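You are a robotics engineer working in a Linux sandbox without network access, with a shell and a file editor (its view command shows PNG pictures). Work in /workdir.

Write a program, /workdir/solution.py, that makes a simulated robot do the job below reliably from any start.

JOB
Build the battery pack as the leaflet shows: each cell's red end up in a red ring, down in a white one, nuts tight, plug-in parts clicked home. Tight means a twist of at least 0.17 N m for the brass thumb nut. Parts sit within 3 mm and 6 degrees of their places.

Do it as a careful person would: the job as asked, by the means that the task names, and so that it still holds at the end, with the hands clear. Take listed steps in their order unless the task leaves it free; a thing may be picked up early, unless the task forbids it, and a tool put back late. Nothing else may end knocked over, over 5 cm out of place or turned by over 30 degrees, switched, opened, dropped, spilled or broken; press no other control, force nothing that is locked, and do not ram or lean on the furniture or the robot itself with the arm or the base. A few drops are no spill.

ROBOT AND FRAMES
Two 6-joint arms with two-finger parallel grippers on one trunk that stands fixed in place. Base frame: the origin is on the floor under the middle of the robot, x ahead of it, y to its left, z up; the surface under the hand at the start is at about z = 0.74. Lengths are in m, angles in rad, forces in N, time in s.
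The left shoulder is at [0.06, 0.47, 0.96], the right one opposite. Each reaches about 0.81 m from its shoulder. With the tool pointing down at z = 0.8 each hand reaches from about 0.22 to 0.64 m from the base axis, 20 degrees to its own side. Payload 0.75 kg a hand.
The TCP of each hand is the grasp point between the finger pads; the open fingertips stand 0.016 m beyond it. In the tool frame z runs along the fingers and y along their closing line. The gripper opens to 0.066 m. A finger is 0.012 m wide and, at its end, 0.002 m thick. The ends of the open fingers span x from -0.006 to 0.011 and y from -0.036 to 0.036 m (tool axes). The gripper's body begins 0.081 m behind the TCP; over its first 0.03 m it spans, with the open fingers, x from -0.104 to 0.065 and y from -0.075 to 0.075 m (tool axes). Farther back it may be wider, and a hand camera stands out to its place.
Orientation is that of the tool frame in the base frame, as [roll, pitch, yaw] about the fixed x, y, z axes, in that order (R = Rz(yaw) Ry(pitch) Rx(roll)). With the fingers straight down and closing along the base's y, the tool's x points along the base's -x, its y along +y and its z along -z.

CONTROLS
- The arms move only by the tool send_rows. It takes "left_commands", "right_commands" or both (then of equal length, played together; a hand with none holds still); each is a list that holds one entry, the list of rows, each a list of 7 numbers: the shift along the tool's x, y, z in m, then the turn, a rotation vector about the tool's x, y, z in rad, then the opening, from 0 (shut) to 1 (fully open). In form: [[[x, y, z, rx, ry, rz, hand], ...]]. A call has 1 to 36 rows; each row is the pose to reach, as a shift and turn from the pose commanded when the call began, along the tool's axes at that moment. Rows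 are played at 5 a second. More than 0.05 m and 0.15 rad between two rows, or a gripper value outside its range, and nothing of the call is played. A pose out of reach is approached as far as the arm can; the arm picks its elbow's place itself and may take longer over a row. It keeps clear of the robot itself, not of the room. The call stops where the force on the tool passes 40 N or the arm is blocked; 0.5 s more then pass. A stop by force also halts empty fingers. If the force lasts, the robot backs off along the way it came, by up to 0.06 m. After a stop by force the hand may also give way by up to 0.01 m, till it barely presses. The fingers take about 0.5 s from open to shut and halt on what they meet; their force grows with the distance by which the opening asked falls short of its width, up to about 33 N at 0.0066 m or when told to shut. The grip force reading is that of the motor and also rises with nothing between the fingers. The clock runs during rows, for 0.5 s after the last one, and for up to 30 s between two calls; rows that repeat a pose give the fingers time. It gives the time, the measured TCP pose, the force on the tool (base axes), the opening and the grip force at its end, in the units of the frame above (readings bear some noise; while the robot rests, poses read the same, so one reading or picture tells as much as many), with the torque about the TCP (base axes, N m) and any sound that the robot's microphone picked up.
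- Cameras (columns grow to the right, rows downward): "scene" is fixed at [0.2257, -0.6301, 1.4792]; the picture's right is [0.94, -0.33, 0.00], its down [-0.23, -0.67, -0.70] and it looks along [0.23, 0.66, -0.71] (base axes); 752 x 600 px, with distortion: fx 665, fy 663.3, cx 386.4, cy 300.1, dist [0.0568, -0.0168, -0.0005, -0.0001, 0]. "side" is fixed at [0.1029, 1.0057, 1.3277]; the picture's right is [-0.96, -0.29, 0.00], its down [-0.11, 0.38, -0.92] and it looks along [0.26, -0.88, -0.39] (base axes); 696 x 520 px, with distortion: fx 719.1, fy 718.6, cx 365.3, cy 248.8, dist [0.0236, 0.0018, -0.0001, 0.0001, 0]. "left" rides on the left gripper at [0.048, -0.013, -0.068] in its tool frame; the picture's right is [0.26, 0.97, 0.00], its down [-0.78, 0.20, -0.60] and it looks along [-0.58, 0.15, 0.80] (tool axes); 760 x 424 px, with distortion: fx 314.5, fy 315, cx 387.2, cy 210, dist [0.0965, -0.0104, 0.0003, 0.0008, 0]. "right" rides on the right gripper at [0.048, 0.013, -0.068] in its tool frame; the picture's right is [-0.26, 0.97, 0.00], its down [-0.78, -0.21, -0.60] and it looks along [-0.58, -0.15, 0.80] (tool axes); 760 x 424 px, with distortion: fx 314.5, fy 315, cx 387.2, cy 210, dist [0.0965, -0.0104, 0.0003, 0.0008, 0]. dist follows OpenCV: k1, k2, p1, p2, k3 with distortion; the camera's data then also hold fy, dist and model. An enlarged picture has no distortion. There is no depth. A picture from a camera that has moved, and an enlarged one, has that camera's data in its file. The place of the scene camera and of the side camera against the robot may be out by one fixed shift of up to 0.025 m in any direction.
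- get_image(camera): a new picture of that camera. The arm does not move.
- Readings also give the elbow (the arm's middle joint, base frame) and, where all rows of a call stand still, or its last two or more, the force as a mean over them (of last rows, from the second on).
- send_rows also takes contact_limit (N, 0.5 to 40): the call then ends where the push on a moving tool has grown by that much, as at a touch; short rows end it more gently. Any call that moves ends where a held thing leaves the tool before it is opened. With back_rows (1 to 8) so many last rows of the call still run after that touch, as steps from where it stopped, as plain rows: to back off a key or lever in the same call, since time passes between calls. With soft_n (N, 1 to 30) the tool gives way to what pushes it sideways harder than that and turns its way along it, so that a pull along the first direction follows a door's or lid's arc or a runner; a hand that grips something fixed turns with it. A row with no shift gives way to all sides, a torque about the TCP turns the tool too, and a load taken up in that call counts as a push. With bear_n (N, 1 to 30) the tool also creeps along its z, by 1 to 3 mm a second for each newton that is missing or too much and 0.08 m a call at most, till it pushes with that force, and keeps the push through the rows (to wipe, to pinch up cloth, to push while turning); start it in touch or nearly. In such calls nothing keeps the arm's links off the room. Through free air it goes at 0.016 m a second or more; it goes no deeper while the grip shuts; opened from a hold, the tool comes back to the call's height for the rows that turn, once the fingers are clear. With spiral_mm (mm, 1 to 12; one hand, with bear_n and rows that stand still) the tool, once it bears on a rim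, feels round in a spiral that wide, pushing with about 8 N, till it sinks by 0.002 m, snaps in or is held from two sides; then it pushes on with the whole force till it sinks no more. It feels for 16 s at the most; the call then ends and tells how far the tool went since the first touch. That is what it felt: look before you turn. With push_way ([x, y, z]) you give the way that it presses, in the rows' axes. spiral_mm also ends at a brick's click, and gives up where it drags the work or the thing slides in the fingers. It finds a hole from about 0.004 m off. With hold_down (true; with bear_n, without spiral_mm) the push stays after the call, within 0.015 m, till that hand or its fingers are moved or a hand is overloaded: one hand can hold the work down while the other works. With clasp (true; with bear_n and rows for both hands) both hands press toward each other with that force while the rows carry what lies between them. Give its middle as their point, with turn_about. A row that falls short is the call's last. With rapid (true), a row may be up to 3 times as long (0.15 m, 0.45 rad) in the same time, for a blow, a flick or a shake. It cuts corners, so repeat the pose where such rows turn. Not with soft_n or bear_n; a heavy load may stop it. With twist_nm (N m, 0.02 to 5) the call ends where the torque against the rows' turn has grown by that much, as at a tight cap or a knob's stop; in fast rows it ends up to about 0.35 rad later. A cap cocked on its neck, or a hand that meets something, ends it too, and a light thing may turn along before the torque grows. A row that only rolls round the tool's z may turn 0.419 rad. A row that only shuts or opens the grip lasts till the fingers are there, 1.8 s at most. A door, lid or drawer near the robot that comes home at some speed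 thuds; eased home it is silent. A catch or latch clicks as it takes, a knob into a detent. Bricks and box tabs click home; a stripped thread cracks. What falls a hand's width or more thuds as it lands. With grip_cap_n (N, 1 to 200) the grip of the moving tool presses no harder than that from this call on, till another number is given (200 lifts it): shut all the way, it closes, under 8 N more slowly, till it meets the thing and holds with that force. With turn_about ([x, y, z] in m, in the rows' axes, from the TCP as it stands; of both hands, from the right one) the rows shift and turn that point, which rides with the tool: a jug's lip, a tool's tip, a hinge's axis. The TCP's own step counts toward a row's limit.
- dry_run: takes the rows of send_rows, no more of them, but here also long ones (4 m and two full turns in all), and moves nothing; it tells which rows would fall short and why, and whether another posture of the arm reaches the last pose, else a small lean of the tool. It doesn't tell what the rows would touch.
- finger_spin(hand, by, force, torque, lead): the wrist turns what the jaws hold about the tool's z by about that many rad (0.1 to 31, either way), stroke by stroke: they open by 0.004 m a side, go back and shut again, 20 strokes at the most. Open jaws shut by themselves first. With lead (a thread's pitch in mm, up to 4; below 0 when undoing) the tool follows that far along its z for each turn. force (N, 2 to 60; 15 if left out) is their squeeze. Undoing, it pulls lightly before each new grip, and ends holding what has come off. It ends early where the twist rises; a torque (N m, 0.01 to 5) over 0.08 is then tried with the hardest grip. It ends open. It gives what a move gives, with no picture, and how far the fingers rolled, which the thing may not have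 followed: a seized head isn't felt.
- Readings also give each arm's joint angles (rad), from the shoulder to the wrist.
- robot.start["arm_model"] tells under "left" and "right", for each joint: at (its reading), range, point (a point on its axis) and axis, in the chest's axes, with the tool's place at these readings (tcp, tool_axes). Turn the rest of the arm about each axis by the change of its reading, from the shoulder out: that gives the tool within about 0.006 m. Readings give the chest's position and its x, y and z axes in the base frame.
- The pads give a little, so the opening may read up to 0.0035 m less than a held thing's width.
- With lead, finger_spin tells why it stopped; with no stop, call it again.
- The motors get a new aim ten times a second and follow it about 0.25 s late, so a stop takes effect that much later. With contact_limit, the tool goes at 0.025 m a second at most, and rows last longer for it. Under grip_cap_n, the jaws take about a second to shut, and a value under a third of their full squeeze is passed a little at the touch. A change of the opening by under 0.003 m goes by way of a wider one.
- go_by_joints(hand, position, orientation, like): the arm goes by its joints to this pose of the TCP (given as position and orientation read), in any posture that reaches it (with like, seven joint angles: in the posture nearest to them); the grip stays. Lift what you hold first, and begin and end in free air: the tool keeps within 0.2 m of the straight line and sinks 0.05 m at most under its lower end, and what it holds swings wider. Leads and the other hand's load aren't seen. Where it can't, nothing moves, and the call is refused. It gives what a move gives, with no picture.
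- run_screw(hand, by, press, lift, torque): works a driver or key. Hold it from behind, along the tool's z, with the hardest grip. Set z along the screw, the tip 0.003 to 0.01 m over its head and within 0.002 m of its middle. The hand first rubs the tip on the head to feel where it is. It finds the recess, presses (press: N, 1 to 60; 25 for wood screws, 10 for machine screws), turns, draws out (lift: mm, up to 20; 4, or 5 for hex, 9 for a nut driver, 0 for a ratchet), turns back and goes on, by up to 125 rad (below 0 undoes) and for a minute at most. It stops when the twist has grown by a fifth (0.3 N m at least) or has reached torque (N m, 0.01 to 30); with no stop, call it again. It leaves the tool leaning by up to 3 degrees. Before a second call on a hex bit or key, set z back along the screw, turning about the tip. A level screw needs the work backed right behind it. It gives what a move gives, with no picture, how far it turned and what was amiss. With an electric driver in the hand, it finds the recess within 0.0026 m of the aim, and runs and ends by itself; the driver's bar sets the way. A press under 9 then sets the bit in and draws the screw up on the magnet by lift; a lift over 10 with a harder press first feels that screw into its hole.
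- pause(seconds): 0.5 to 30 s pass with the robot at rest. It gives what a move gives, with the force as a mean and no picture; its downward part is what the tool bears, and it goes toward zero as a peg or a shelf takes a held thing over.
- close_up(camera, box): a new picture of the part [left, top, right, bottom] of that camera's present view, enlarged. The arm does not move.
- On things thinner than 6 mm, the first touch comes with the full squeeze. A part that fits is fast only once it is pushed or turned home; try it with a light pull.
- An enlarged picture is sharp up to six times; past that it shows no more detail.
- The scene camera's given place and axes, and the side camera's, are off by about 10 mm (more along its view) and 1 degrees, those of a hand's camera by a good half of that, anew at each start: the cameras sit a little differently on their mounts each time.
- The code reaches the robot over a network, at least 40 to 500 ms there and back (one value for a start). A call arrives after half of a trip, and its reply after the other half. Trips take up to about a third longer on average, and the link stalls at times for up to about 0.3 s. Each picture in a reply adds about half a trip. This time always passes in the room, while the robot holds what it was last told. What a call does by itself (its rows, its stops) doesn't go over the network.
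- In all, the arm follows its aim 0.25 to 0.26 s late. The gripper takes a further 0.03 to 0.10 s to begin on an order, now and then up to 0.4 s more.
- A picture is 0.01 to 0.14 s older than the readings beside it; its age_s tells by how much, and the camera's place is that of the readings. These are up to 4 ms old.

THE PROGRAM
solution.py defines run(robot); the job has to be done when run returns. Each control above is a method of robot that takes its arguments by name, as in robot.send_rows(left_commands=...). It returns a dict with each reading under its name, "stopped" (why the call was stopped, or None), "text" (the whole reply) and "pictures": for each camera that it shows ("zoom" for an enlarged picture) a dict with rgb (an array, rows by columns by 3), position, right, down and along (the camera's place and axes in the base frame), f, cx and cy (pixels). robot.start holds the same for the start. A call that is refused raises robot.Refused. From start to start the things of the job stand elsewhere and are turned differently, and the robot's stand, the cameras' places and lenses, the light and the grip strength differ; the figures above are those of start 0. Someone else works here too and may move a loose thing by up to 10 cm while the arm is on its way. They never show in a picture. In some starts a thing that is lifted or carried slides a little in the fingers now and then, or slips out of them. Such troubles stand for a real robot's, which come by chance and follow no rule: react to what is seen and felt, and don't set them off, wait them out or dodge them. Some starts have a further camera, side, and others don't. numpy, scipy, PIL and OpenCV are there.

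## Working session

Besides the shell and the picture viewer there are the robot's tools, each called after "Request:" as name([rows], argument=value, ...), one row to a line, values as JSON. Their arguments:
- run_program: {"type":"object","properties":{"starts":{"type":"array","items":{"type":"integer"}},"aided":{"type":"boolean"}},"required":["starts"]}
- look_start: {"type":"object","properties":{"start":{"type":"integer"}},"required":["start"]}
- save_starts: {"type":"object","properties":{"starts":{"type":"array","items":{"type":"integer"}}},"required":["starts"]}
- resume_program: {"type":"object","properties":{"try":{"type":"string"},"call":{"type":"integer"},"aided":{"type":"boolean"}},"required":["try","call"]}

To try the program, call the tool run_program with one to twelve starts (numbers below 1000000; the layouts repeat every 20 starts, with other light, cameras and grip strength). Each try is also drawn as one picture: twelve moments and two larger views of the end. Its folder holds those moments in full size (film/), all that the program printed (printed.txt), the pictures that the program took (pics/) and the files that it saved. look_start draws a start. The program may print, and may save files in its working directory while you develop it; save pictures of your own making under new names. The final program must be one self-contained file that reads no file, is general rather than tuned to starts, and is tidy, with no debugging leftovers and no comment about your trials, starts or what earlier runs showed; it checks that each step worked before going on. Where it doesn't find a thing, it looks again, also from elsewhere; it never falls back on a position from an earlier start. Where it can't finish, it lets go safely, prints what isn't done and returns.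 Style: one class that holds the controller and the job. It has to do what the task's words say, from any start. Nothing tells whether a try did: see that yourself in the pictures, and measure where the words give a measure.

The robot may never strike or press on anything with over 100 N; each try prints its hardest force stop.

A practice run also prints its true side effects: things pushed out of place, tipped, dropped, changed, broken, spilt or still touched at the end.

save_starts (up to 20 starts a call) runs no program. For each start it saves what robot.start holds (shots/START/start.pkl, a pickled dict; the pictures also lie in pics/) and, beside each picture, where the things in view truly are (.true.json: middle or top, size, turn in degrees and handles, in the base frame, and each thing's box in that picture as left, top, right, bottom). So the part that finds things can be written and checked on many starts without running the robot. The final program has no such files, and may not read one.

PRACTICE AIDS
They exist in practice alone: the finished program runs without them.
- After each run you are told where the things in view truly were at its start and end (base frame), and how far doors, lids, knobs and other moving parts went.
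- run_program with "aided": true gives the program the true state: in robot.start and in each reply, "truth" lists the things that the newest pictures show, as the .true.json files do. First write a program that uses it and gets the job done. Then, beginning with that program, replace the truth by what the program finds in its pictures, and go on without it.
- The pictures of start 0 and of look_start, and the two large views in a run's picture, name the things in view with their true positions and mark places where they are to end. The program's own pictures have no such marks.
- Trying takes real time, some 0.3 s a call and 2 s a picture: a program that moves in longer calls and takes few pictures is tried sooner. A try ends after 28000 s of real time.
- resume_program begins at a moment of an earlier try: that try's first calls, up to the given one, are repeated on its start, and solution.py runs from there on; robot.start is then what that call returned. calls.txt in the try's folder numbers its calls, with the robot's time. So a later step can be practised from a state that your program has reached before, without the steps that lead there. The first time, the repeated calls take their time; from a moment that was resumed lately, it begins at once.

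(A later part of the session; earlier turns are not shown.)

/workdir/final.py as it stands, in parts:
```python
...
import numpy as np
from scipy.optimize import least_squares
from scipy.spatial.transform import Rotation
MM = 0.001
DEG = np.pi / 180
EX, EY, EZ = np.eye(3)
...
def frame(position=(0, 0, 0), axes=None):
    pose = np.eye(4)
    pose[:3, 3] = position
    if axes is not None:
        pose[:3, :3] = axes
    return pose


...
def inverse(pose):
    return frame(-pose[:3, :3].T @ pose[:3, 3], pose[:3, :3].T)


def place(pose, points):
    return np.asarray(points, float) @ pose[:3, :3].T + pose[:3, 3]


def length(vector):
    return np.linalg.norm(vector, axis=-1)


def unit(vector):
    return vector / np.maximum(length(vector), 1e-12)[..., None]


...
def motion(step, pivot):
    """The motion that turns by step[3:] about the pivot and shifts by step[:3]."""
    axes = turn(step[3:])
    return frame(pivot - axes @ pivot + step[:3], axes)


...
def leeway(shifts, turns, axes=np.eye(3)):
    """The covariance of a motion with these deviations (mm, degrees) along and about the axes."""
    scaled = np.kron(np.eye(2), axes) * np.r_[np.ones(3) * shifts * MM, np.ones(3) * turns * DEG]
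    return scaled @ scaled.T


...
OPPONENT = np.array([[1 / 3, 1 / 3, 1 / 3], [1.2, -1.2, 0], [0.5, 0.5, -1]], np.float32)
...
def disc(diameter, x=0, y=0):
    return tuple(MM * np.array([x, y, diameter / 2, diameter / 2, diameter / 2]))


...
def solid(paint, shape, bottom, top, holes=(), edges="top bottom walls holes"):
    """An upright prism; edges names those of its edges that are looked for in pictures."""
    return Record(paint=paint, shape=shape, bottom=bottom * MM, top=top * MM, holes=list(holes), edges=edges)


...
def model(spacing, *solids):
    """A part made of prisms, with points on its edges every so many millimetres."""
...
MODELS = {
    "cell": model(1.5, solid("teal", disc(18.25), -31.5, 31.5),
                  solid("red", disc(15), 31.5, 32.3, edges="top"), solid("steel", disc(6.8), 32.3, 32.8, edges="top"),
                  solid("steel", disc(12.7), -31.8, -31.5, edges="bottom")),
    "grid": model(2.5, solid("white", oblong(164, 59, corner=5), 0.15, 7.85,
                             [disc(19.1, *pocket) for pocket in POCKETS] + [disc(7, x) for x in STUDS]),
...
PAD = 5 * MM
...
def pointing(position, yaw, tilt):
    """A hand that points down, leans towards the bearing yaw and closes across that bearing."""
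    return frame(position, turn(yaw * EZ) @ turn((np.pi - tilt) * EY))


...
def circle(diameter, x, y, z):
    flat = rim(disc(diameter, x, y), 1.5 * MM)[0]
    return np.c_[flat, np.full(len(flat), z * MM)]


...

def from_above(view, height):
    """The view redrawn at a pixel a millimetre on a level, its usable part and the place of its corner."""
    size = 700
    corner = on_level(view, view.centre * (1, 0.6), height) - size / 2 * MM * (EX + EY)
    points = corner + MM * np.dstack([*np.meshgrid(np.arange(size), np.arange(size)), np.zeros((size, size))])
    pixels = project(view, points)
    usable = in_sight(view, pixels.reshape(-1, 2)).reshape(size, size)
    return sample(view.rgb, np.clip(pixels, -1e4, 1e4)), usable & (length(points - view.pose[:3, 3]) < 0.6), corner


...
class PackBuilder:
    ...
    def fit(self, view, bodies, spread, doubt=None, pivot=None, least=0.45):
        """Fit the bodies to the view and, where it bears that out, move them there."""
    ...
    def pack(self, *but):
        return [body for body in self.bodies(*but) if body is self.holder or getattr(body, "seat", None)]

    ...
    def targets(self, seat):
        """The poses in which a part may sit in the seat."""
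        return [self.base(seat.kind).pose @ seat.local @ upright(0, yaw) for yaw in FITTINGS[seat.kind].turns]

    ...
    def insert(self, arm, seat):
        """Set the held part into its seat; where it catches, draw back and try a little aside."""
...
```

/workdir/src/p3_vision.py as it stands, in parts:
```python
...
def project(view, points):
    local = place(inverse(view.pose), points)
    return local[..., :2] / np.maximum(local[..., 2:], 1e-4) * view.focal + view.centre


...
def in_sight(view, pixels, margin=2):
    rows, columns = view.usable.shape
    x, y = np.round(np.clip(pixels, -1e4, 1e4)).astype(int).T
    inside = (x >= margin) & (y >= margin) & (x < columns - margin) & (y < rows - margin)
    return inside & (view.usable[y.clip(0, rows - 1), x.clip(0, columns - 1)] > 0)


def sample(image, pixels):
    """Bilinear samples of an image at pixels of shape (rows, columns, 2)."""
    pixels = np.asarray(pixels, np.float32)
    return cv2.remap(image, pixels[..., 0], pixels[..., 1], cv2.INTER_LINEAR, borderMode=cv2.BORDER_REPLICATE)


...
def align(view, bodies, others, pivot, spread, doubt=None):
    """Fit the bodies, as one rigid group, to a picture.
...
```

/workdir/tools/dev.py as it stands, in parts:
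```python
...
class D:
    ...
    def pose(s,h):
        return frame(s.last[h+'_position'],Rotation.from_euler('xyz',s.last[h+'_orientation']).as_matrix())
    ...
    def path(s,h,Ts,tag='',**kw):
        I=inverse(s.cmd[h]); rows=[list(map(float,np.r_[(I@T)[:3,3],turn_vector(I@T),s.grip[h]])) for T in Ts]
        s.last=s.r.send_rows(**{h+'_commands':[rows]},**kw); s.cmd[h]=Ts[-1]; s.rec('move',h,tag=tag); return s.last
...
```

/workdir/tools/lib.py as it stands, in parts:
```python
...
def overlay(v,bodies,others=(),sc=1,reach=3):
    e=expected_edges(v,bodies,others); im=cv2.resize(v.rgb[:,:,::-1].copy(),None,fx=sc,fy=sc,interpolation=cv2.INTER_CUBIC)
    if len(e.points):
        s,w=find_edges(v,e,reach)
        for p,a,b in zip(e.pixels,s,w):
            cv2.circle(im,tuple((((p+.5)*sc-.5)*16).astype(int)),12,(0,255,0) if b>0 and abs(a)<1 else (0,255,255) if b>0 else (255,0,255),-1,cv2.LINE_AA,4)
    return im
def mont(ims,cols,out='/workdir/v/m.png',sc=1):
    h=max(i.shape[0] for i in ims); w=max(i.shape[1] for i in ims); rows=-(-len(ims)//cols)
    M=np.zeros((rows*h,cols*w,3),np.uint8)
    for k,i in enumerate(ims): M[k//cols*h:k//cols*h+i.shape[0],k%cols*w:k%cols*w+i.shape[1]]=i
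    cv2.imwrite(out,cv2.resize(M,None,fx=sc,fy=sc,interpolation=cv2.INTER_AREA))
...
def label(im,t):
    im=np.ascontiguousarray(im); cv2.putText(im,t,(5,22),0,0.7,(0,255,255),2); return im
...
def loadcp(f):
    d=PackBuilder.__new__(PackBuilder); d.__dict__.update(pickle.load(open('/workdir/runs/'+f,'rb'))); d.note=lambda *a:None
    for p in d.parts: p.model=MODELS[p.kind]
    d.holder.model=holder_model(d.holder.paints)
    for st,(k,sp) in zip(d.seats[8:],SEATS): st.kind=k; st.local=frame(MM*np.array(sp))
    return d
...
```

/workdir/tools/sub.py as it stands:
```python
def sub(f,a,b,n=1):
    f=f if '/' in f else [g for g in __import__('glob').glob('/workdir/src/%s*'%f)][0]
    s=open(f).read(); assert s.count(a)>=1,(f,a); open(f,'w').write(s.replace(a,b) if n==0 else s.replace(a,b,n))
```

```bash
cd /workdir && cat > tools/probetest.py <<'E'
exec(open('/workdir/tools/lib.py').read())
cv2.setNumThreads(1)
d=loadcp('040_start54/cp_seat15.pkl'); pack=d.pack(); seat=d.seats[-1]; seated=d.targets(seat)[0]
if not os.path.exists('/workdir/v/probeset.pkl'):
    S=pickle.load(open('/workdir/v/probeset0.pkl','rb'))+pickle.load(open('/workdir/v/probeset1.pkl','rb')); keep=[]
    for c in S:
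        if min(c['shares'])<0.3: continue
        for k in ('side','own'):
            v=c[k]; v.colour=cv2.GaussianBlur(v.rgb.astype(np.float32)@OPPONENT.T,(0,0),0.8)
            r=align(v,pack,[],seated[:3,3],leeway(2,1)); v.pose=inverse(r.change)@v.pose
            if k=='own': c['hand']=inverse(r.change)@c['hand']
            del v.colour
        keep.append(c)
    pickle.dump(keep,open('/workdir/v/probeset.pkl','wb'))
S=[Record(**c) for c in pickle.load(open('/workdir/v/probeset.pkl','rb'))]
for c in S:
    for v in (c.side,c.own): v.colour=cv2.GaussianBlur(v.rgb.astype(np.float32)@OPPONENT.T,(0,0),0.8)
def nominal(c,tilt=21*DEG): return inverse(pointing(MM*np.array([0,0,37]),0,tilt)@frame(PAD*EZ))
def lean(c,pose):
    g=inverse(c.hand)@pose; return np.arctan2(g[0,2],-g[2,2])/DEG
def crop(v,part,h=130):
    im=overlay(v,[part],pack); m=project(v,place(part.pose,[0,0,0.02])[None])[0]; r=int(0.04*v.focal[0]/length(part.pose[:3,3]-v.pose[:3,3]))
    im=cv2.warpAffine(im,np.array([[h/r,0,h-m[0]*h/r],[0,h/r,h-m[1]*h/r]]),(2*h,2*h),flags=cv2.INTER_LINEAR); return im
E
cat > tools/t.py <<'E'
exec(open('/workdir/tools/probetest.py').read())
PIN=model(1, solid("green", disc(13), 24, 43.2), solid("steel", disc(5), 1.5, 24, edges="walls"))
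def run(c,m,v,shifts,turns):
    part=Record(kind='probe',model=m,pose=c.hand@nominal(c),seat=None); axes=c.hand[:3,:3]; pads=place(c.hand,-PAD*EZ)
    d.parts=[p for p in d.parts if p.kind!='probe']
    for k,(slide,swing,least) in enumerate(((1,1,0.45),(3,3,0.35),(3,6,0.5))):
        spread=leeway(np.multiply(shifts,(slide,1,slide)),np.multiply(turns,(1,swing,1)),axes)
        r=d.fit(v,[part],spread,(slide*5*MM,swing*6*DEG*axes[:,1]),pads,least)
        if r.good: break
    tip=(inverse(c.hand)@part.pose)[:3,3]/MM
    return part,'%d %.2f %2d lean %5.1f tip %5.1f %5.1f'%(k if r.good else 9,r.share,r.count,lean(c,part.pose),tip[0],tip[2])
ims=[]
for c in S:
    if not (c.name.startswith('78/') or c.name.split('/')[0] in ('64','66','67','70','281','6085','75')): continue
    a=run(c,MODELS['probe'],c.side,(2,.1,2),(.1,1.5,.1)); b=run(c,PIN,c.side,(2,.1,2),(.1,3,.1)); e=run(c,PIN,c.own,(2,.1,2),(.1,3,.1))
    print('%-9s'%c.name,a[1],'|',b[1],'|',e[1])
    if c.name in ('78/1077','78/1083','64/1216','67/1156'): ims+=[label(crop(c.side,a[0]),c.name),crop(c.side,b[0]),crop(c.own,b[0]),crop(c.own,e[0]),crop(c.side,e[0])]
mont(ims,5)
E
time python3 tools/t.py
```

```text
Traceback (most recent call last):
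  File "/workdir/tools/t.py", line 15, in <module>
    a=run(c,MODELS['probe'],c.side,(2,.1,2),(.1,1.5,.1)); b=run(c,PIN,c.side,(2,.1,2),(.1,3,.1)); e=run(c,PIN,c.own,(2,.1,2),(.1,3,.1))
  File "/workdir/tools/t.py", line 8, in run
    r=d.fit(v,[part],spread,(slide*5*MM,swing*6*DEG*axes[:,1]),pads,least)
  File "all", line 1093, in fit
AttributeError: 'types.SimpleNamespace' object has no attribute 'name'

real	1m1.250s
user	1m0.803s
sys	0m0.596s
```

```bash
cd /workdir && sed -i "s/^def nominal/for c in S: c.side.name=c.own.name='v'\ndef nominal/" tools/probetest.py && time python3 tools/t.py
```

```text
64/1211   0 0.84 16 lean -22.4 tip  13.2  27.6 | 0 0.73 39 lean -21.9 tip  13.0  27.7 | 0 0.81 64 lean -18.3 tip  10.3  33.1
64/1216   0 0.75 18 lean -22.5 tip  13.3  27.9 | 0 0.45 26 lean -22.0 tip  13.1  28.0 | 0 0.54 43 lean -18.6 tip  10.1  33.5
66/1134   9 0.44 11 lean -21.0 tip  13.3  29.5 | 0 0.71 33 lean -19.7 tip  13.3  27.2 | 0 0.80 65 lean -24.0 tip  13.4  31.7
66/1139   9 0.96 11 lean -21.0 tip  13.3  29.5 | 9 0.32 15 lean -21.0 tip  13.3  29.5 | 0 0.61 50 lean -24.0 tip  13.4  31.7
70/1144   0 0.79 15 lean -23.2 tip  13.9  26.7 | 0 0.70 39 lean -23.6 tip  14.0  26.7 | 0 0.78 59 lean -20.0 tip  11.1  32.5
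70/1151   1 0.83 13 lean -22.9 tip  14.0  27.0 | 1 0.44 21 lean -23.3 tip  14.2  26.9 | 0 0.55 41 lean -19.9 tip  11.0  32.5
67/1150   0 0.76 34 lean -26.7 tip  13.5  26.0 | 0 0.63 50 lean -27.4 tip  13.7  25.8 | 0 0.78 60 lean -23.7 tip  11.3  32.0
67/1156   0 0.76 35 lean -26.4 tip  13.7  26.5 | 1 0.44 35 lean -27.6 tip  14.2  26.2 | 0 0.77 58 lean -23.7 tip  11.2  32.1
75/1052   0 0.78 36 lean -21.6 tip  10.4  28.0 | 0 0.64 51 lean -21.0 tip  10.1  28.1 | 0 0.81 54 lean -18.4 tip   9.0  32.6
75/1058   0 0.80 36 lean -21.5 tip  11.3  27.9 | 0 0.53 41 lean -21.3 tip  11.2  28.0 | 0 0.59 41 lean -20.7 tip  11.0  29.1
281/1217  1 0.77 13 lean -28.5 tip  15.7  26.5 | 0 0.80 40 lean -26.1 tip  14.7  27.1 | 0 0.62 50 lean -23.1 tip  11.3  32.1
281/1222  9 0.00  0 lean -21.0 tip  13.3  29.5 | 1 0.41 17 lean -25.5 tip  14.0  27.0 | 0 0.53 44 lean -29.0 tip  14.1  30.8
6085/1107 0 0.82 31 lean -19.0 tip  10.2  27.5 | 0 0.73 51 lean -17.9 tip   9.5  27.7 | 0 0.88 56 lean -15.6 tip   7.2  32.5
6085/1112 0 0.84 33 lean -18.8 tip  10.3  28.0 | 0 0.47 35 lean -18.7 tip  10.3  28.1 | 0 0.47 31 lean -15.5 tip   7.2  32.4
78/1077   0 0.78 30 lean -21.1 tip  11.2  26.1 | 0 0.58 41 lean -20.3 tip  10.7  26.2 | 0 0.71 52 lean -23.0 tip  11.6  31.7
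78/1083   0 0.77 32 lean -20.8 tip  11.1  26.2 | 0 0.48 37 lean -16.4 tip   9.1  27.0 | 0 0.53 37 lean -19.3 tip  11.5  27.8
78/1096   1 0.39 13 lean -31.2 tip  10.3  18.3 | 2 0.64 39 lean  17.5 tip -11.4  24.2 | 9 0.30 15 lean -21.0 tip  13.3  29.5
78/1101   2 0.91 17 lean  17.7 tip -11.4  23.1 | 2 0.99 59 lean  25.1 tip -15.1  22.3 | 1 0.73 18 lean  24.7 tip -14.2  24.8
78/1113   9 0.29 15 lean -21.0 tip  13.3  29.5 | 9 0.19 19 lean -21.0 tip  13.3  29.5 | 9 0.25 19 lean -21.0 tip  13.3  29.5
78/1117   9 0.14  7 lean -21.0 tip  13.3  29.5 | 9 0.13 11 lean -21.0 tip  13.3  29.5 | 9 0.22 12 lean -21.0 tip  13.3  29.5
78/1131   9 0.44 12 lean -21.0 tip  13.3  29.5 | 9 0.19 11 lean -21.0 tip  13.3  29.5 | 1 0.75 19 lean  25.9 tip -14.9  30.4
78/1136   9 0.00  0 lean -21.0 tip  13.3  29.5 | 9 0.00  0 lean -21.0 tip  13.3  29.5 | 2 0.63 15 lean  26.1 tip -15.1  30.7
78/1149   2 0.54 20 lean -76.0 tip  34.5   4.8 | 9 0.15 14 lean -21.0 tip  13.3  29.5 | 1 0.36 22 lean  -9.8 tip   3.4  30.5
78/1154   9 0.15  8 lean -21.0 tip  13.3  29.5 | 9 0.14 10 lean -21.0 tip  13.3  29.5 | 9 0.27 21 lean -21.0 tip  13.3  29.5
real	0m25.691s
user	0m25.594s
sys	0m0.272s
```

View /workdir/v/m.png

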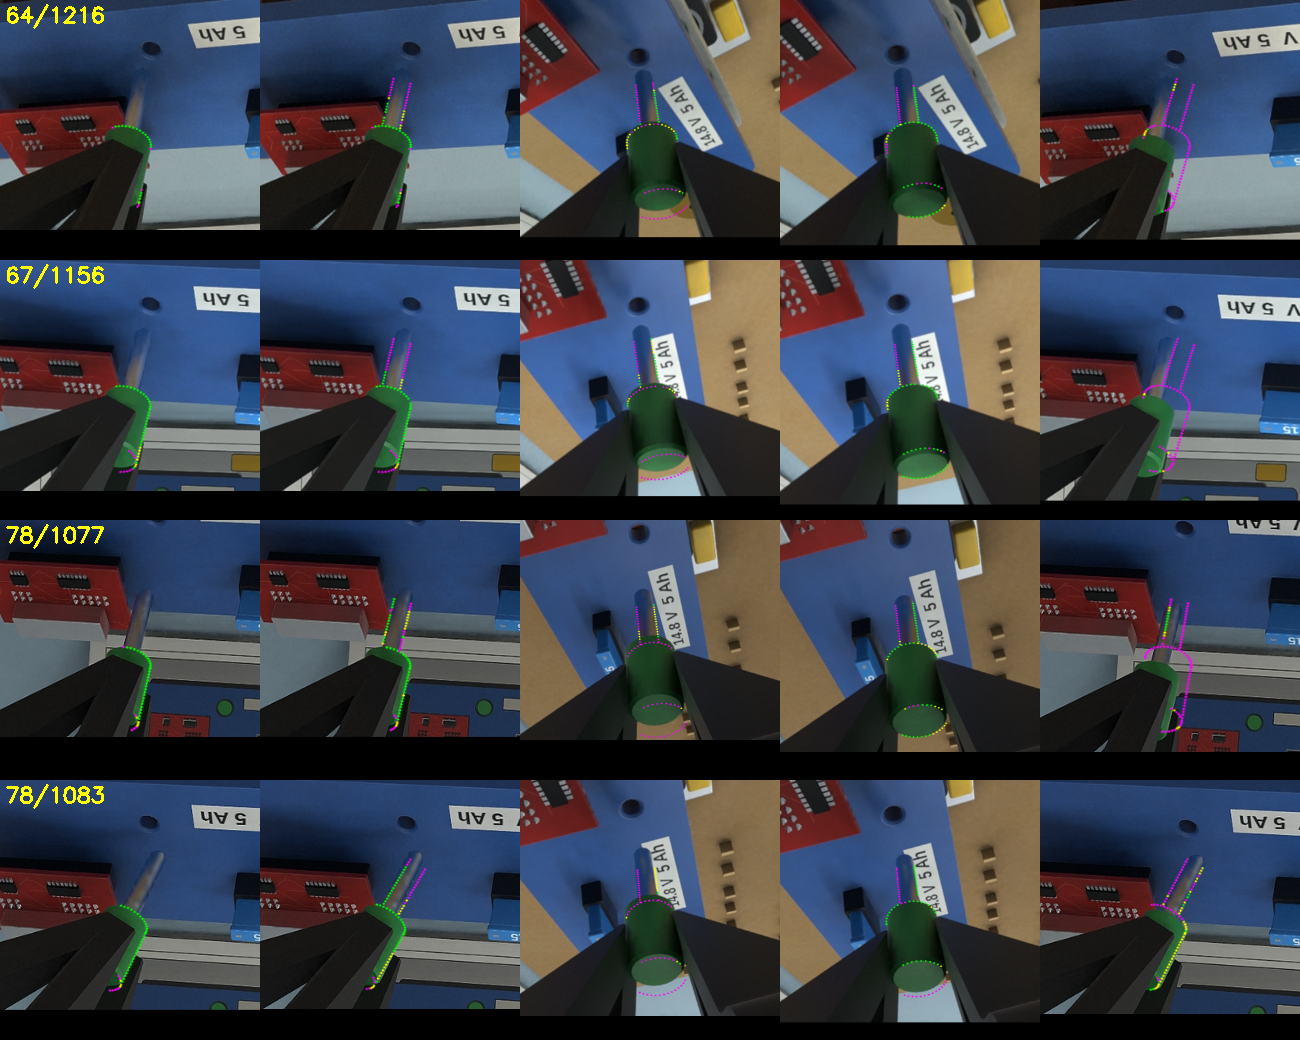

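```bash
cd /workdir && cat > tools/sil.py <<'E'
from scipy.optimize import minimize
def greenness(view):
    """For each pixel: 1 where it is green, -1 where it is not, 0 where a finger may hide what is there."""
    red, green, blue = cv2.split(cv2.GaussianBlur(view.rgb.astype(np.float32), (0, 0), 0.8))
    votes = (((green - np.maximum(red, blue)) / (green + 10) - 0.18) / 0.12).clip(-1, 1)
    return votes * (view.usable > 0) * ((votes > 0) | (red + green + blue > 130))
def covered(view, votes, points):
    """The sum of the votes inside the points' outline, in square millimetres."""
    outline = cv2.convexHull(np.float32(project(view, points).clip(-1e3, 2e3)))[:, 0]
    low = np.floor(outline.min(0)).astype(int).clip(0)
    patch = votes[low[1]:max(int(outline[:, 1].max()) + 2, 0), low[0]:max(int(outline[:, 0].max()) + 2, 0)]
    inside = np.zeros(patch.shape, np.uint8)
    if not inside.size: return 0
    cv2.fillConvexPoly(inside, np.int32(np.round(16 * (outline - low))), 1, shift=4)
    return patch[inside > 0].sum() * (length(points.mean(0) - view.pose[:3, 3]) / view.focal[0] / MM) ** 2
def body(dia,lo,hi):
    a=np.arange(24)*np.pi/12
    return MM*np.array([(dia/2*np.cos(t),dia/2*np.sin(t),z) for t in a for z in (lo,hi)])
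def silfit(c,pts,grid=True,x0=None,doy=False):
    views=[(v,greenness(v)) for v in (c.side,c.own)]; grip=nominal(c)
    def pose(x): return c.hand@motion(np.r_[x[0]*MM,(x[3] if doy else 0)*MM,x[1]*MM,0,x[2]*3*DEG,0],-PAD*EZ)@grip
    def cost(x):
        P=place(pose(x),pts); return -sum(covered(v,m,P) for v,m in views)
    if grid: x0=min(((x,z,s)+(0,)*doy for x in (-6,-3,0,3,6) for z in (-6,-3,0,3,6) for s in range(-27,28,3)),key=cost)
    for size in (2,1):
        r=minimize(cost,x0,method='Nelder-Mead',options=dict(initial_simplex=np.r_[[x0],x0+size*np.eye(len(x0))],xatol=0.03,fatol=0.05)); x0=r.x
    total=sum(m.clip(0).sum()*(length(place(pose(r.x),pts).mean(0)-v.pose[:3,3])/v.focal[0]/MM)**2 for v,m in views)
    return r.x,pose(r.x),-r.fun,total
E
cat > tools/t.py <<'E'
exec(open('/workdir/tools/probetest.py').read()); exec(open('/workdir/tools/sil.py').read())
N=[c for c in S if not c.name.startswith('78/')][::4]
t=time.time(); X=[silfit(c,body(13,24,43.2))[0] for c in N]; print(time.time()-t,len(N))
for dia,lo,hi in ((13,24,43.2),(12.5,24,43.2),(12,24,43.2),(12.5,24,42.2),(12.5,24,41.4),(12,24,42.2),(12,24,41.4),(13,24,42.2)):
    R=[silfit(c,body(dia,lo,hi),False,x) for c,x in zip(N,X)]
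    print(dia,lo,hi,np.mean([r[2] for r in R]).round(1),np.array([lean(c,r[1]) for c,r in zip(N,R)]).round(1))
print(np.array([np.arccos(-c.hand[2,2])/DEG for c in N]).round(1),[c.name for c in N])
E
time python3 tools/t.py
```

```text
1.2721569538116455 10
13 24 43.2 219.6 [ -2.7  -6.1 -27.2 -26.6 -21.8 -25.9 -28.8 -33.6 -20.7  -6.9]
12.5 24 43.2 223.6 [ -6.   -9.5 -28.9 -26.8 -21.6 -26.5 -29.2 -32.8 -21.9  -9.8]
12 24 43.2 226.8 [-10.8 -11.9 -30.2 -28.6 -23.1 -27.4 -29.5 -33.2 -23.  -20.4]
12.5 24 42.2 231.6 [-12.3 -15.1 -29.  -27.4 -22.9 -26.5 -29.7 -33.3 -23.2 -19.8]
12.5 24 41.4 233.7 [-20.5 -26.6 -28.1 -27.1 -23.8 -26.4 -29.2 -31.  -23.7 -21.2]
12 24 42.2 233.2 [-17.1 -19.8 -29.8 -28.8 -24.7 -26.9 -30.5 -32.7 -24.2 -20.7]
12 24 41.4 231.9 [-28.5 -28.7 -28.9 -27.7 -25.1 -27.3 -30.8 -31.  -24.2 -21.8]
13 24 42.2 227.9 [ -7.9 -10.3 -29.1 -26.5 -22.2 -26.1 -30.  -33.8 -22.2 -18.9]
[20.9 21.6 23.7 24.8 20.9 24.6 28.1 23.6 21.3 18.3] ['64/1211', '68/1174', '72/1076', '180/1136', '7086/1119', '79/1141', '67/1156', '71/1113', '75/1058', '6085/1112']
real	0m5.437s
user	0m4.676s
sys	0m0.925s
```

```bash
cd /workdir && cat > tools/t.py <<'E'
exec(open('/workdir/tools/probetest.py').read()); exec(open('/workdir/tools/sil.py').read())
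B=body(12.4,24.2,41.8)
def pin_profile(view,pose,offs):
    axis=place(pose,np.outer(np.arange(3,23,1.0)*MM,EZ))
    across=unit(np.cross(pose[:3,2],axis-view.pose[:3,3]))
    px=project(view,axis[:,None]+MM*np.array(offs)[:,None]*across[:,None])
    ok=in_sight(view,px.reshape(-1,2)).reshape(px.shape[:2]).all(1)
    return sample(view.colour,px),ok
def edge_score(view,pose):
    c,ok=pin_profile(view,pose,(-3,-2,2,3))
    return (np.sqrt(length(c[:,[0,3]]-c[:,[1,2]]).clip(0,25)).sum(1)*ok).mean()
def ridge_score(view,pose):
    c,ok=pin_profile(view,pose,(-4,-3.2,-1.8,-0.9,0,0.9,1.8,3.2,4))
    dl=length(c[:,2:7]-c[:,:2].mean(1,keepdims=True)); dr=length(c[:,2:7]-c[:,7:].mean(1,keepdims=True))
    return (np.sqrt(np.minimum(dl,dr).clip(0,25)).mean(1)*ok).mean()
rows=[];strips=[]
for c in S:
    if c.name.startswith('78/') and int(c.name[3:])>1090: continue
    first=[e for e in S if e.name.split('/')[0]==c.name.split('/')[0]][0]
    tilt=3*round(np.arccos(-first.hand[2,2])/DEG/3)*DEG
    views=[(v,greenness(v)) for v in (c.side,c.own)]; grip=nominal(c,tilt)
    pose=lambda x: c.hand@frame([x[0]*MM,0,x[1]*MM])@grip
    r=minimize(lambda x:-sum(covered(v,m,place(pose(x),B)) for v,m in views),[0,0],method='Nelder-Mead',options=dict(initial_simplex=[[0,0],[3,0],[0,-3]],xatol=0.03,fatol=0.05))
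    P=pose(r.x); sw=np.arange(-20,20.1,0.5)
    cands=[motion(np.r_[0,0,0,a*DEG*c.hand[:3,1]],place(P,29*MM*EZ))@P for a in sw]
    e=[edge_score(c.side,p) for p in cands]; g=[ridge_score(c.side,p) for p in cands]
    rows.append((sw[np.argmax(e)],sw[np.argmax(g)])); print('%s t%d %s e%.1f r%.1f;'%(c.name,tilt/DEG+.5,r.x.round(1),*rows[-1]),end=' ')
    axis=place(P,np.outer(np.arange(-4,30,0.125)*MM,EZ)); across=unit(np.cross(P[:3,2],axis-c.side.pose[:3,3]))
    im=sample(c.side.rgb,project(c.side,axis[:,None]+MM*np.arange(-7,7,0.125)[:,None]*across[:,None]))[:,:,::-1].copy()
    im=np.clip(im*1.4,0,255).astype(np.uint8); im[::12,[36,76]]=(0,255,255); strips.append(im)
rows=np.array(rows); print('\n',rows.mean(0),rows.std(0)); mont(strips,14)
E
time python3 tools/t.py
```

```text
64/1211 t21 [ 0.  -0.9] e0.0 r0.5; 64/1216 t21 [-0.1 -0.9] e2.0 r2.0; 66/1134 t21 [ 0.9 -2.1] e0.0 r-3.0; 66/1139 t21 [ 0.8 -1.8] e13.0 r12.5; 68/1174 t21 [ 0.  -1.8] e0.0 r-1.0; 68/1179 t21 [-0.1 -1.7] e6.0 r3.0; 70/1144 t24 [-0.  -1.8] e-1.0 r-3.0; 70/1151 t24 [-0.2 -1.5] e1.0 r1.0; 72/1076 t24 [-2.  -1.8] e0.5 r0.5; 74/1061 t24 [ 0.5 -0.8] e-1.0 r-0.5; 74/1066 t24 [ 0.5 -1. ] e-2.0 r-0.5; 180/1131 t24 [-1.5 -1.3] e0.0 r-0.5; 180/1136 t24 [-1.5 -1.2] e1.0 r0.5; 5084/1105 t21 [-1.5 -1.2] e-0.5 r0.0; 5084/1111 t21 [-1.6 -1.4] e-1.0 r-1.0; 7086/1114 t21 [-3.  -3.8] e0.0 r-3.0; 7086/1119 t21 [-3.  -3.8] e0.0 r2.5; 77/1070 t24 [-1.6 -2.2] e1.5 r1.0; 77/1075 t24 [-1.4 -2.5] e4.0 r3.0; 79/1136 t24 [-1.9 -0.5] e2.0 r1.5; 79/1141 t24 [-1.8 -0.8] e2.5 r4.5; 65/1042 t21 [-1.3 -1.2] e1.5 r-8.0; 65/1046 t21 [-1.2 -1. ] e2.0 r-9.0; 67/1150 t27 [-2.5 -0.6] e3.0 r1.0; 67/1156 t27 [-2.4 -0.8] e1.0 r6.5; 69/1099 t21 [-1.1 -2.1] e0.5 r-3.5; 69/1104 t21 [-1.1 -2.2] e-1.0 r3.0; 71/1108 t24 [-1.3 -1.5] e1.5 r3.5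; 71/1113 t24 [-1.  -1.9] e0.5 r1.0; 73/1114 t21 [-1.1 -3.1] e3.0 r2.5; 73/1119 t21 [-1.1 -3.1] e5.5 r5.0; 75/1052 t21 [-2.5 -0.1] e2.5 r2.0; 75/1058 t21 [-2.  -1.2] e5.0 r3.5; 281/1217 t27 [-1.7 -0.7] e1.0 r-3.0; 281/1222 t27 [-1.6 -1. ] e-2.0 r-1.5; 6085/1107 t18 [-1.6 -2. ] e2.5 r1.0; 6085/1112 t18 [-1.6 -1.8] e1.0 r0.0; 76/1126 t21 [-2.  -1.1] e4.5 r4.0; 76/1132 t21 [-1.7 -1.6] e2.5 r1.0; 78/1077 t21 [-1.3 -1.4] e-1.5 r1.5; 78/1083 t21 [-1.4 -1.3] e-1.5 r-0.5; 8087/1029 t27 [-1.7 -0.7] e1.5 r2.0; 
 [1.45 0.76] [2.65 3.52]
real	0m2.576s
user	0m2.339s
sys	0m0.404s
```

View /workdir/v/m.png

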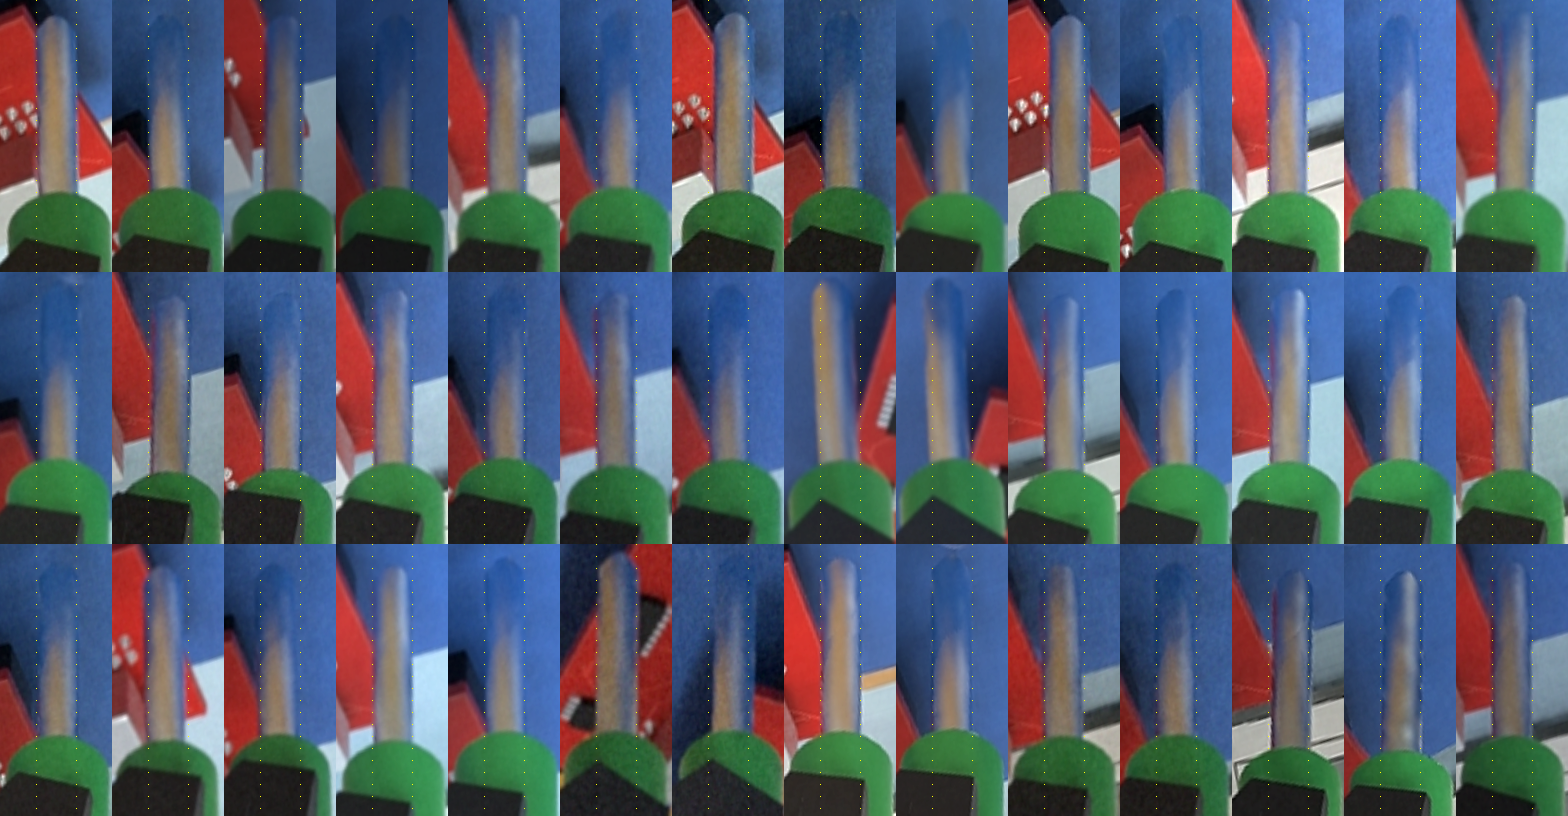

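```bash
cd /workdir && python3 - <<'E'
import sys
sys.path.insert(0,'tools')
from sub import sub
sub('p5','''def from_above(view, height):''','''def greenness(view):
    """For each pixel: 1 where it is green, -1 where it is not, 0 where a finger may hide what is there."""
    red, green, blue = cv2.split(cv2.GaussianBlur(view.rgb.astype(np.float32), (0, 0), 0.8))
    votes = (((green - np.maximum(red, blue)) / (green + 10) - 0.18) / 0.12).clip(-1, 1)
    return votes * (view.usable > 0) * ((votes > 0) | (red + green + blue > 130))


def covered(view, votes, points):
    """The sum of the votes within the points' outline, in square millimetres at their distance."""
    outline = cv2.convexHull(np.float32(project(view, points).clip(0, np.array(votes.shape[::-1]) - 1)))[:, 0]
    low, high = outline.min(0).astype(int), outline.max(0).astype(int) + 2
    patch = votes[low[1]:high[1], low[0]:high[0]]
    inside = cv2.fillConvexPoly(np.zeros(patch.shape, np.uint8), np.int32(16 * (outline - low) + 0.5), 1, shift=4)
    return patch[inside > 0].sum() * (length(points.mean(0) - view.pose[:3, 3]) / view.focal[0] / MM) ** 2


def pin_contrast(view, pose):
    """How plainly the view shows the two sides of a probe's pin, which mirrors the colours round it."""
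    axis = place(pose, np.outer(np.arange(3, 23) * MM, EZ))
    across = unit(np.cross(pose[:3, 2], axis - view.pose[:3, 3]))
    pixels = project(view, axis[:, None] + MM * np.array([-3, -2, 2, 3])[:, None] * across[:, None])
    colours, seen = sample(view.colour, pixels), in_sight(view, pixels.reshape(-1, 2)).reshape(-1, 4).all(1)
    return (np.sqrt(length(colours[:, ::2] - colours[:, 1::2]).clip(0, 25)).sum(1) * seen).mean()


def fit_probe(views, hand, grip):
    """How a probe sits in a hand, by its green outline in the views and its pin in the first; None if unseen."""
    head, votes = np.r_[circle(12.4, 0, 0, 24.2), circle(12.4, 0, 0, 41.8)], [greenness(view) for view in views]

    def moved(change):
        return motion(change[[0, 0, 1, 2, 2, 2]] * (MM, 0, MM, 0, 3 * DEG, 0), -PAD * EZ) @ grip

    def cost(change):
        pose = hand @ moved(change)
        green = sum(covered(view, own, place(pose, head)) for view, own in zip(views, votes))
        return LAM * min(abs(change[2]), CAP) - green - WPIN * pin_contrast(views[0], pose)

    slides = [(x, z) for x in range(-6, 7, 2) for z in range(-6, 7, 2)]
    starts = [min((np.array([*slide, swing], float) for slide in slides), key=cost) for swing in range(-24, 25, 2)]
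    results = [minimize(cost, start, method="Nelder-Mead",
                        options=dict(initial_simplex=start + np.eye(4, 3), xatol=0.05, fatol=0.1))
               for start in [starts[12]] + sorted(starts, key=cost)[:3]]
    best = min(results, key=lambda result: result.fun)
    return (moved(best.x),best.fun) if best.fun < -100 else (grip,0)


def from_above(view, height):''')
sub('p1','from scipy.optimize import least_squares','from scipy.optimize import least_squares, minimize')
E
cat > tools/t.py <<'E'
exec(open('/workdir/tools/probetest.py').read())
names=sorted({c.name.split('/')[0] for c in S})[int(sys.argv[1])::2]
for LAM,CAP,WPIN in ((0,8,8),(2,8,8),(4,4,8),(2,8,16),(4,4,16)):
    E=[];F=[]
    for n in names[::2]:
        cs=[c for c in S if c.name.split('/')[0]==n][:2]
        if len(cs)<2: continue
        tilt=3*round(np.arccos(-cs[0].hand[2,2])/DEG/3)*DEG
        keep=LAM,WPIN,CAP; LAM,WPIN,CAP=1e3,0,99; ref=fit_probe([cs[1].side,cs[1].own],cs[1].hand,nominal(cs[0],tilt))[0]; LAM,WPIN,CAP=keep
        row=[]
        for err in (0,5,-12):
            g=nominal(cs[0],tilt+err*DEG)
            for c in cs:
                g,f=fit_probe([c.side,c.own],c.hand,g); F.append(f); row.append((inverse(ref)@g)[0,3]/MM)
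        E.append(row)
    E=np.array(E); print(LAM,CAP,WPIN,'rms',np.sqrt((E**2).mean(0)).round(1),'max',abs(E).max(0).round(1),'worst score',round(max(F)),flush=True)
E
time (python3 tools/t.py 0 > v/a.txt 2>&1 & python3 tools/t.py 1 > v/b.txt 2>&1; wait); cat v/a.txt v/b.txt
```

```text
0 8 8 rms [0.8 1.9 0.9 1.8 0.8 1.9] max [1.3 3.6 1.3 3.5 1.3 3.6] worst score -264
2 8 8 rms [0.6 0.8 1.2 1.9 0.6 0.8] max [1.2 1.1 1.5 3.5 1.2 1.1] worst score -262
4 4 8 rms [0.6 0.8 1.2 1.3 1.2 0.9] max [1.2 1.  1.4 1.8 1.7 1.1] worst score -261
2 8 16 rms [0.5 1.3 1.1 1.9 0.7 1.3] max [0.8 2.4 1.5 3.5 1.3 2.4] worst score -322
4 4 16 rms [0.5 1.2 1.3 1.4 1.1 1.2] max [0.8 2.4 1.5 2.4 1.5 2.3] worst score -320
0 8 8 rms [1.1 1.8 1.1 1.7 1.  1.1] max [1.6 3.2 1.6 3.1 1.7 1.3] worst score -238
2 8 8 rms [0.9 1.  1.3 1.1 1.  1. ] max [1.5 1.3 1.8 1.3 1.5 1.3] worst score -228
4 4 8 rms [0.8 0.9 1.4 1.2 1.  1. ] max [1.5 1.4 2.  1.6 1.6 1.3] worst score -222
2 8 16 rms [0.9 1.  1.1 1.1 0.9 1. ] max [1.6 1.4 1.7 1.4 1.6 1.4] worst score -301
4 4 16 rms [0.5 0.9 1.3 1.1 1.3 1.1] max [0.8 1.3 1.8 1.4 1.9 1.5] worst score -291
real	1m34.816s
user	2m37.439s
sys	0m2.949s
```

```bash
cd /workdir && python3 - <<'E'
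import sys,re
sys.path.insert(0,'tools')
from sub import sub
s=open('src/p5_find.py').read()
a=s.index('    slides = [(x, z) for x'); b=s.index('def from_above')
s=s[:a]+'''    def refined(change):
        for step in (1, 1, 0.5, 0.5, 0.25, 0.25):
            change = min(change + step * (np.array(list(np.ndindex(3, 3, 3))) - 1), key=cost)
        return change

    slides = [(x, z) for x in range(-6, 7, 3) for z in range(-6, 7, 3)]
    starts = {swing: min((np.array([*slide, swing]) for slide in slides), key=cost) for swing in range(-24, 25, 2)}
    best = min(map(refined, [starts[0]] + sorted(starts.values(), key=cost)[:4]), key=cost)
    return (moved(best),cost(best)) if cost(best) < -100 else (grip,0)


'''+s[b:]
open('src/p5_find.py','w').write(s)
sub('p1','from scipy.optimize import least_squares, minimize','from scipy.optimize import least_squares')
E
sed -i 's/for LAM,CAP,WPIN in .*/for LAM,CAP,WPIN in ((2,8,8),(4,4,8),(3,6,12)):/' tools/t.py
cat >> tools/t.py <<'E'
if sys.argv[1]=='0':
    LAM,CAP,WPIN=3,6,12; ims=[]; g=nominal(None,21*DEG)
    for c in S:
        if c.name.startswith('78/'):
            t=time.time(); g,f=fit_probe([c.side,c.own],c.hand,g); p=Record(kind='probe',model=model(1, solid("green", disc(13), 24, 42), solid("steel", disc(5), 0, 24)),pose=c.hand@g)
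            print(c.name,round(f),round(lean(c,p.pose),1),round(time.time()-t,1),end='; '); ims.append(np.vstack([label(crop(c.side,p,80),c.name[3:]),crop(c.own,p,80)]))
    mont(ims,10)
E
time (python3 tools/t.py 0 > v/a.txt 2>&1 & python3 tools/t.py 1 > v/b.txt 2>&1; wait); cat v/a.txt; echo; cat v/b.txt
```

```text
2 8 8 rms [0.8 1.2 1.  1.7 0.8 1.2] max [1.4 2.2 1.3 3.2 1.4 2.2] worst score -262
4 4 8 rms [0.7 0.8 1.2 1.3 1.  0.9] max [1.4 1.2 1.5 1.7 1.4 1.2] worst score -260
3 6 12 rms [0.8 1.2 1.  1.3 0.8 1.2] max [1.4 2.2 1.3 2.4 1.4 2.2] worst score -291
78/1077 -313 -20.2 0.4; 78/1083 -306 -19.5 0.4; 78/1096 -242 28.5 0.4; 78/1101 -255 28.5 0.4; 78/1113 -327 39.0 0.4; 78/1117 -348 39.0 0.4; 78/1131 -151 33.0 0.4; 78/1136 -194 33.8 0.4; 78/1149 -244 72.0 0.4; 78/1154 -357 72.0 0.4; 
2 8 8 rms [1.  1.1 1.3 1.1 1.1 1.1] max [1.7 1.6 1.8 1.5 1.7 1.6] worst score -228
4 4 8 rms [0.7 0.9 1.4 1.2 1.2 1.6] max [1.1 1.1 1.9 1.5 1.9 2.7] worst score -222
3 6 12 rms [0.7 0.9 1.3 1.2 0.6 1. ] max [1.1 1.1 1.9 1.5 0.8 1.3] worst score -259
real	1m1.652s
user	1m41.783s
sys	0m2.350s
```

View /workdir/v/m.png

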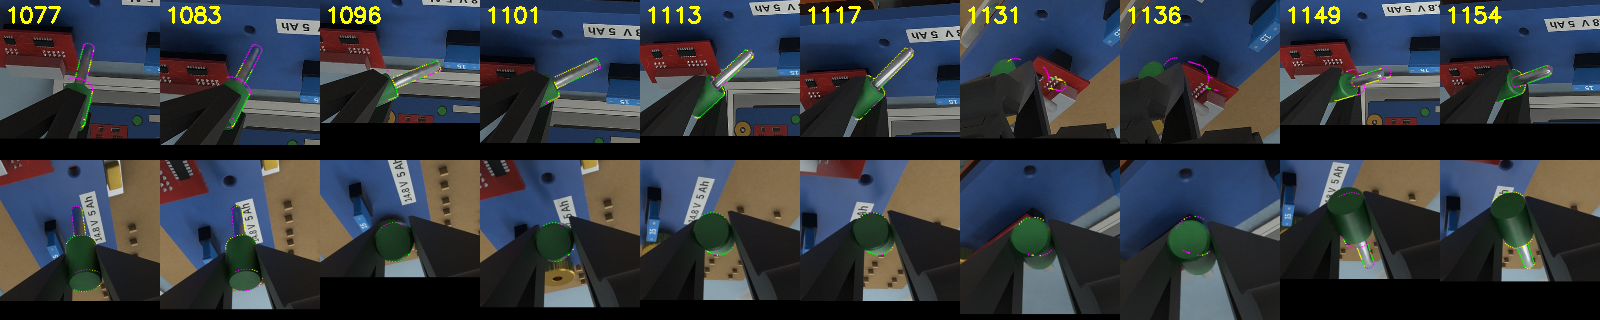

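```bash
cd /workdir && cat > tools/t2.py <<'E'
exec(open('/workdir/tools/probetest.py').read())
LAM,CAP,WPIN=4,5,12
names=sorted({c.name.split('/')[0] for c in S}); rows=[]
for err in (0,-6):
  strips=[]
  for n in names:
    cs=[c for c in S if c.name.split('/')[0]==n][:2]
    if len(cs)<2: continue
    tilt=3*round(np.arccos(-cs[0].hand[2,2])/DEG/3)*DEG; g=nominal(None,tilt+err*DEG); L=[]
    for c in cs: g,f=fit_probe([c.side,c.own],c.hand,g); L.append(lean(c,c.hand@g)+tilt/DEG)
    c=cs[0]; P=c.hand@g; print(n,np.round(L,1),end='; ')
    axis=place(P,np.outer(np.arange(-4,30,0.16)*MM,EZ)); across=unit(np.cross(P[:3,2],axis-c.side.pose[:3,3]))
    im=sample(c.side.rgb,project(c.side,axis[:,None]+MM*np.arange(-5,5,0.125)[:,None]*across[:,None]))[:,:,::-1].copy()
    im=np.clip(im*1.4,0,255).astype(np.uint8); im[::10,[20,60]]=(0,255,255); strips.append(im)
  print(); rows.append(np.hstack(strips))
cv2.imwrite('/workdir/v/m2.png',np.vstack(rows))
E
python3 tools/t2.py
```

```text
180 [-2.3 -1.5]; 281 [-0.   1.5]; 5084 [-0.   0.7]; 6085 [-0.8 -0.8]; 64 [-0.7 -1.5]; 65 [-2.3 -2.3]; 66 [ 0.7 -0. ]; 67 [-2.3 -2.3]; 68 [-3. -3.]; 69 [-0.8 -0. ]; 70 [-0. -0.]; 7086 [-0. -0.]; 71 [-0.8 -0.8]; 73 [-2.3 -3. ]; 74 [-0.8 -0.8]; 75 [-0.8 -3.8]; 76 [-2.3 -2.3]; 77 [-0.8 -0.8]; 78 [0.  0.7]; 79 [-2.3 -2.3]; 
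180 [-2.3 -1.5]; 281 [0.7 1.5]; 5084 [-0.   0.7]; 6085 [-0.8 -0.8]; 64 [-0.8 -1.5]; 65 [-2.3 -2.3]; 66 [ 2.2 -0. ]; 67 [-2.3 -2.3]; 68 [-3. -3.]; 69 [-0.8 -0. ]; 70 [ 0.7 -0. ]; 7086 [-0. -0.]; 71 [-0.8 -0.8]; 73 [-2.3 -3. ]; 74 [-0.8 -0.8]; 75 [-0.8 -3.8]; 76 [-2.3 -2.3]; 77 [-0.8 -0.8]; 78 [0.7 0.7]; 79 [-2.3 -2.3]; 
```

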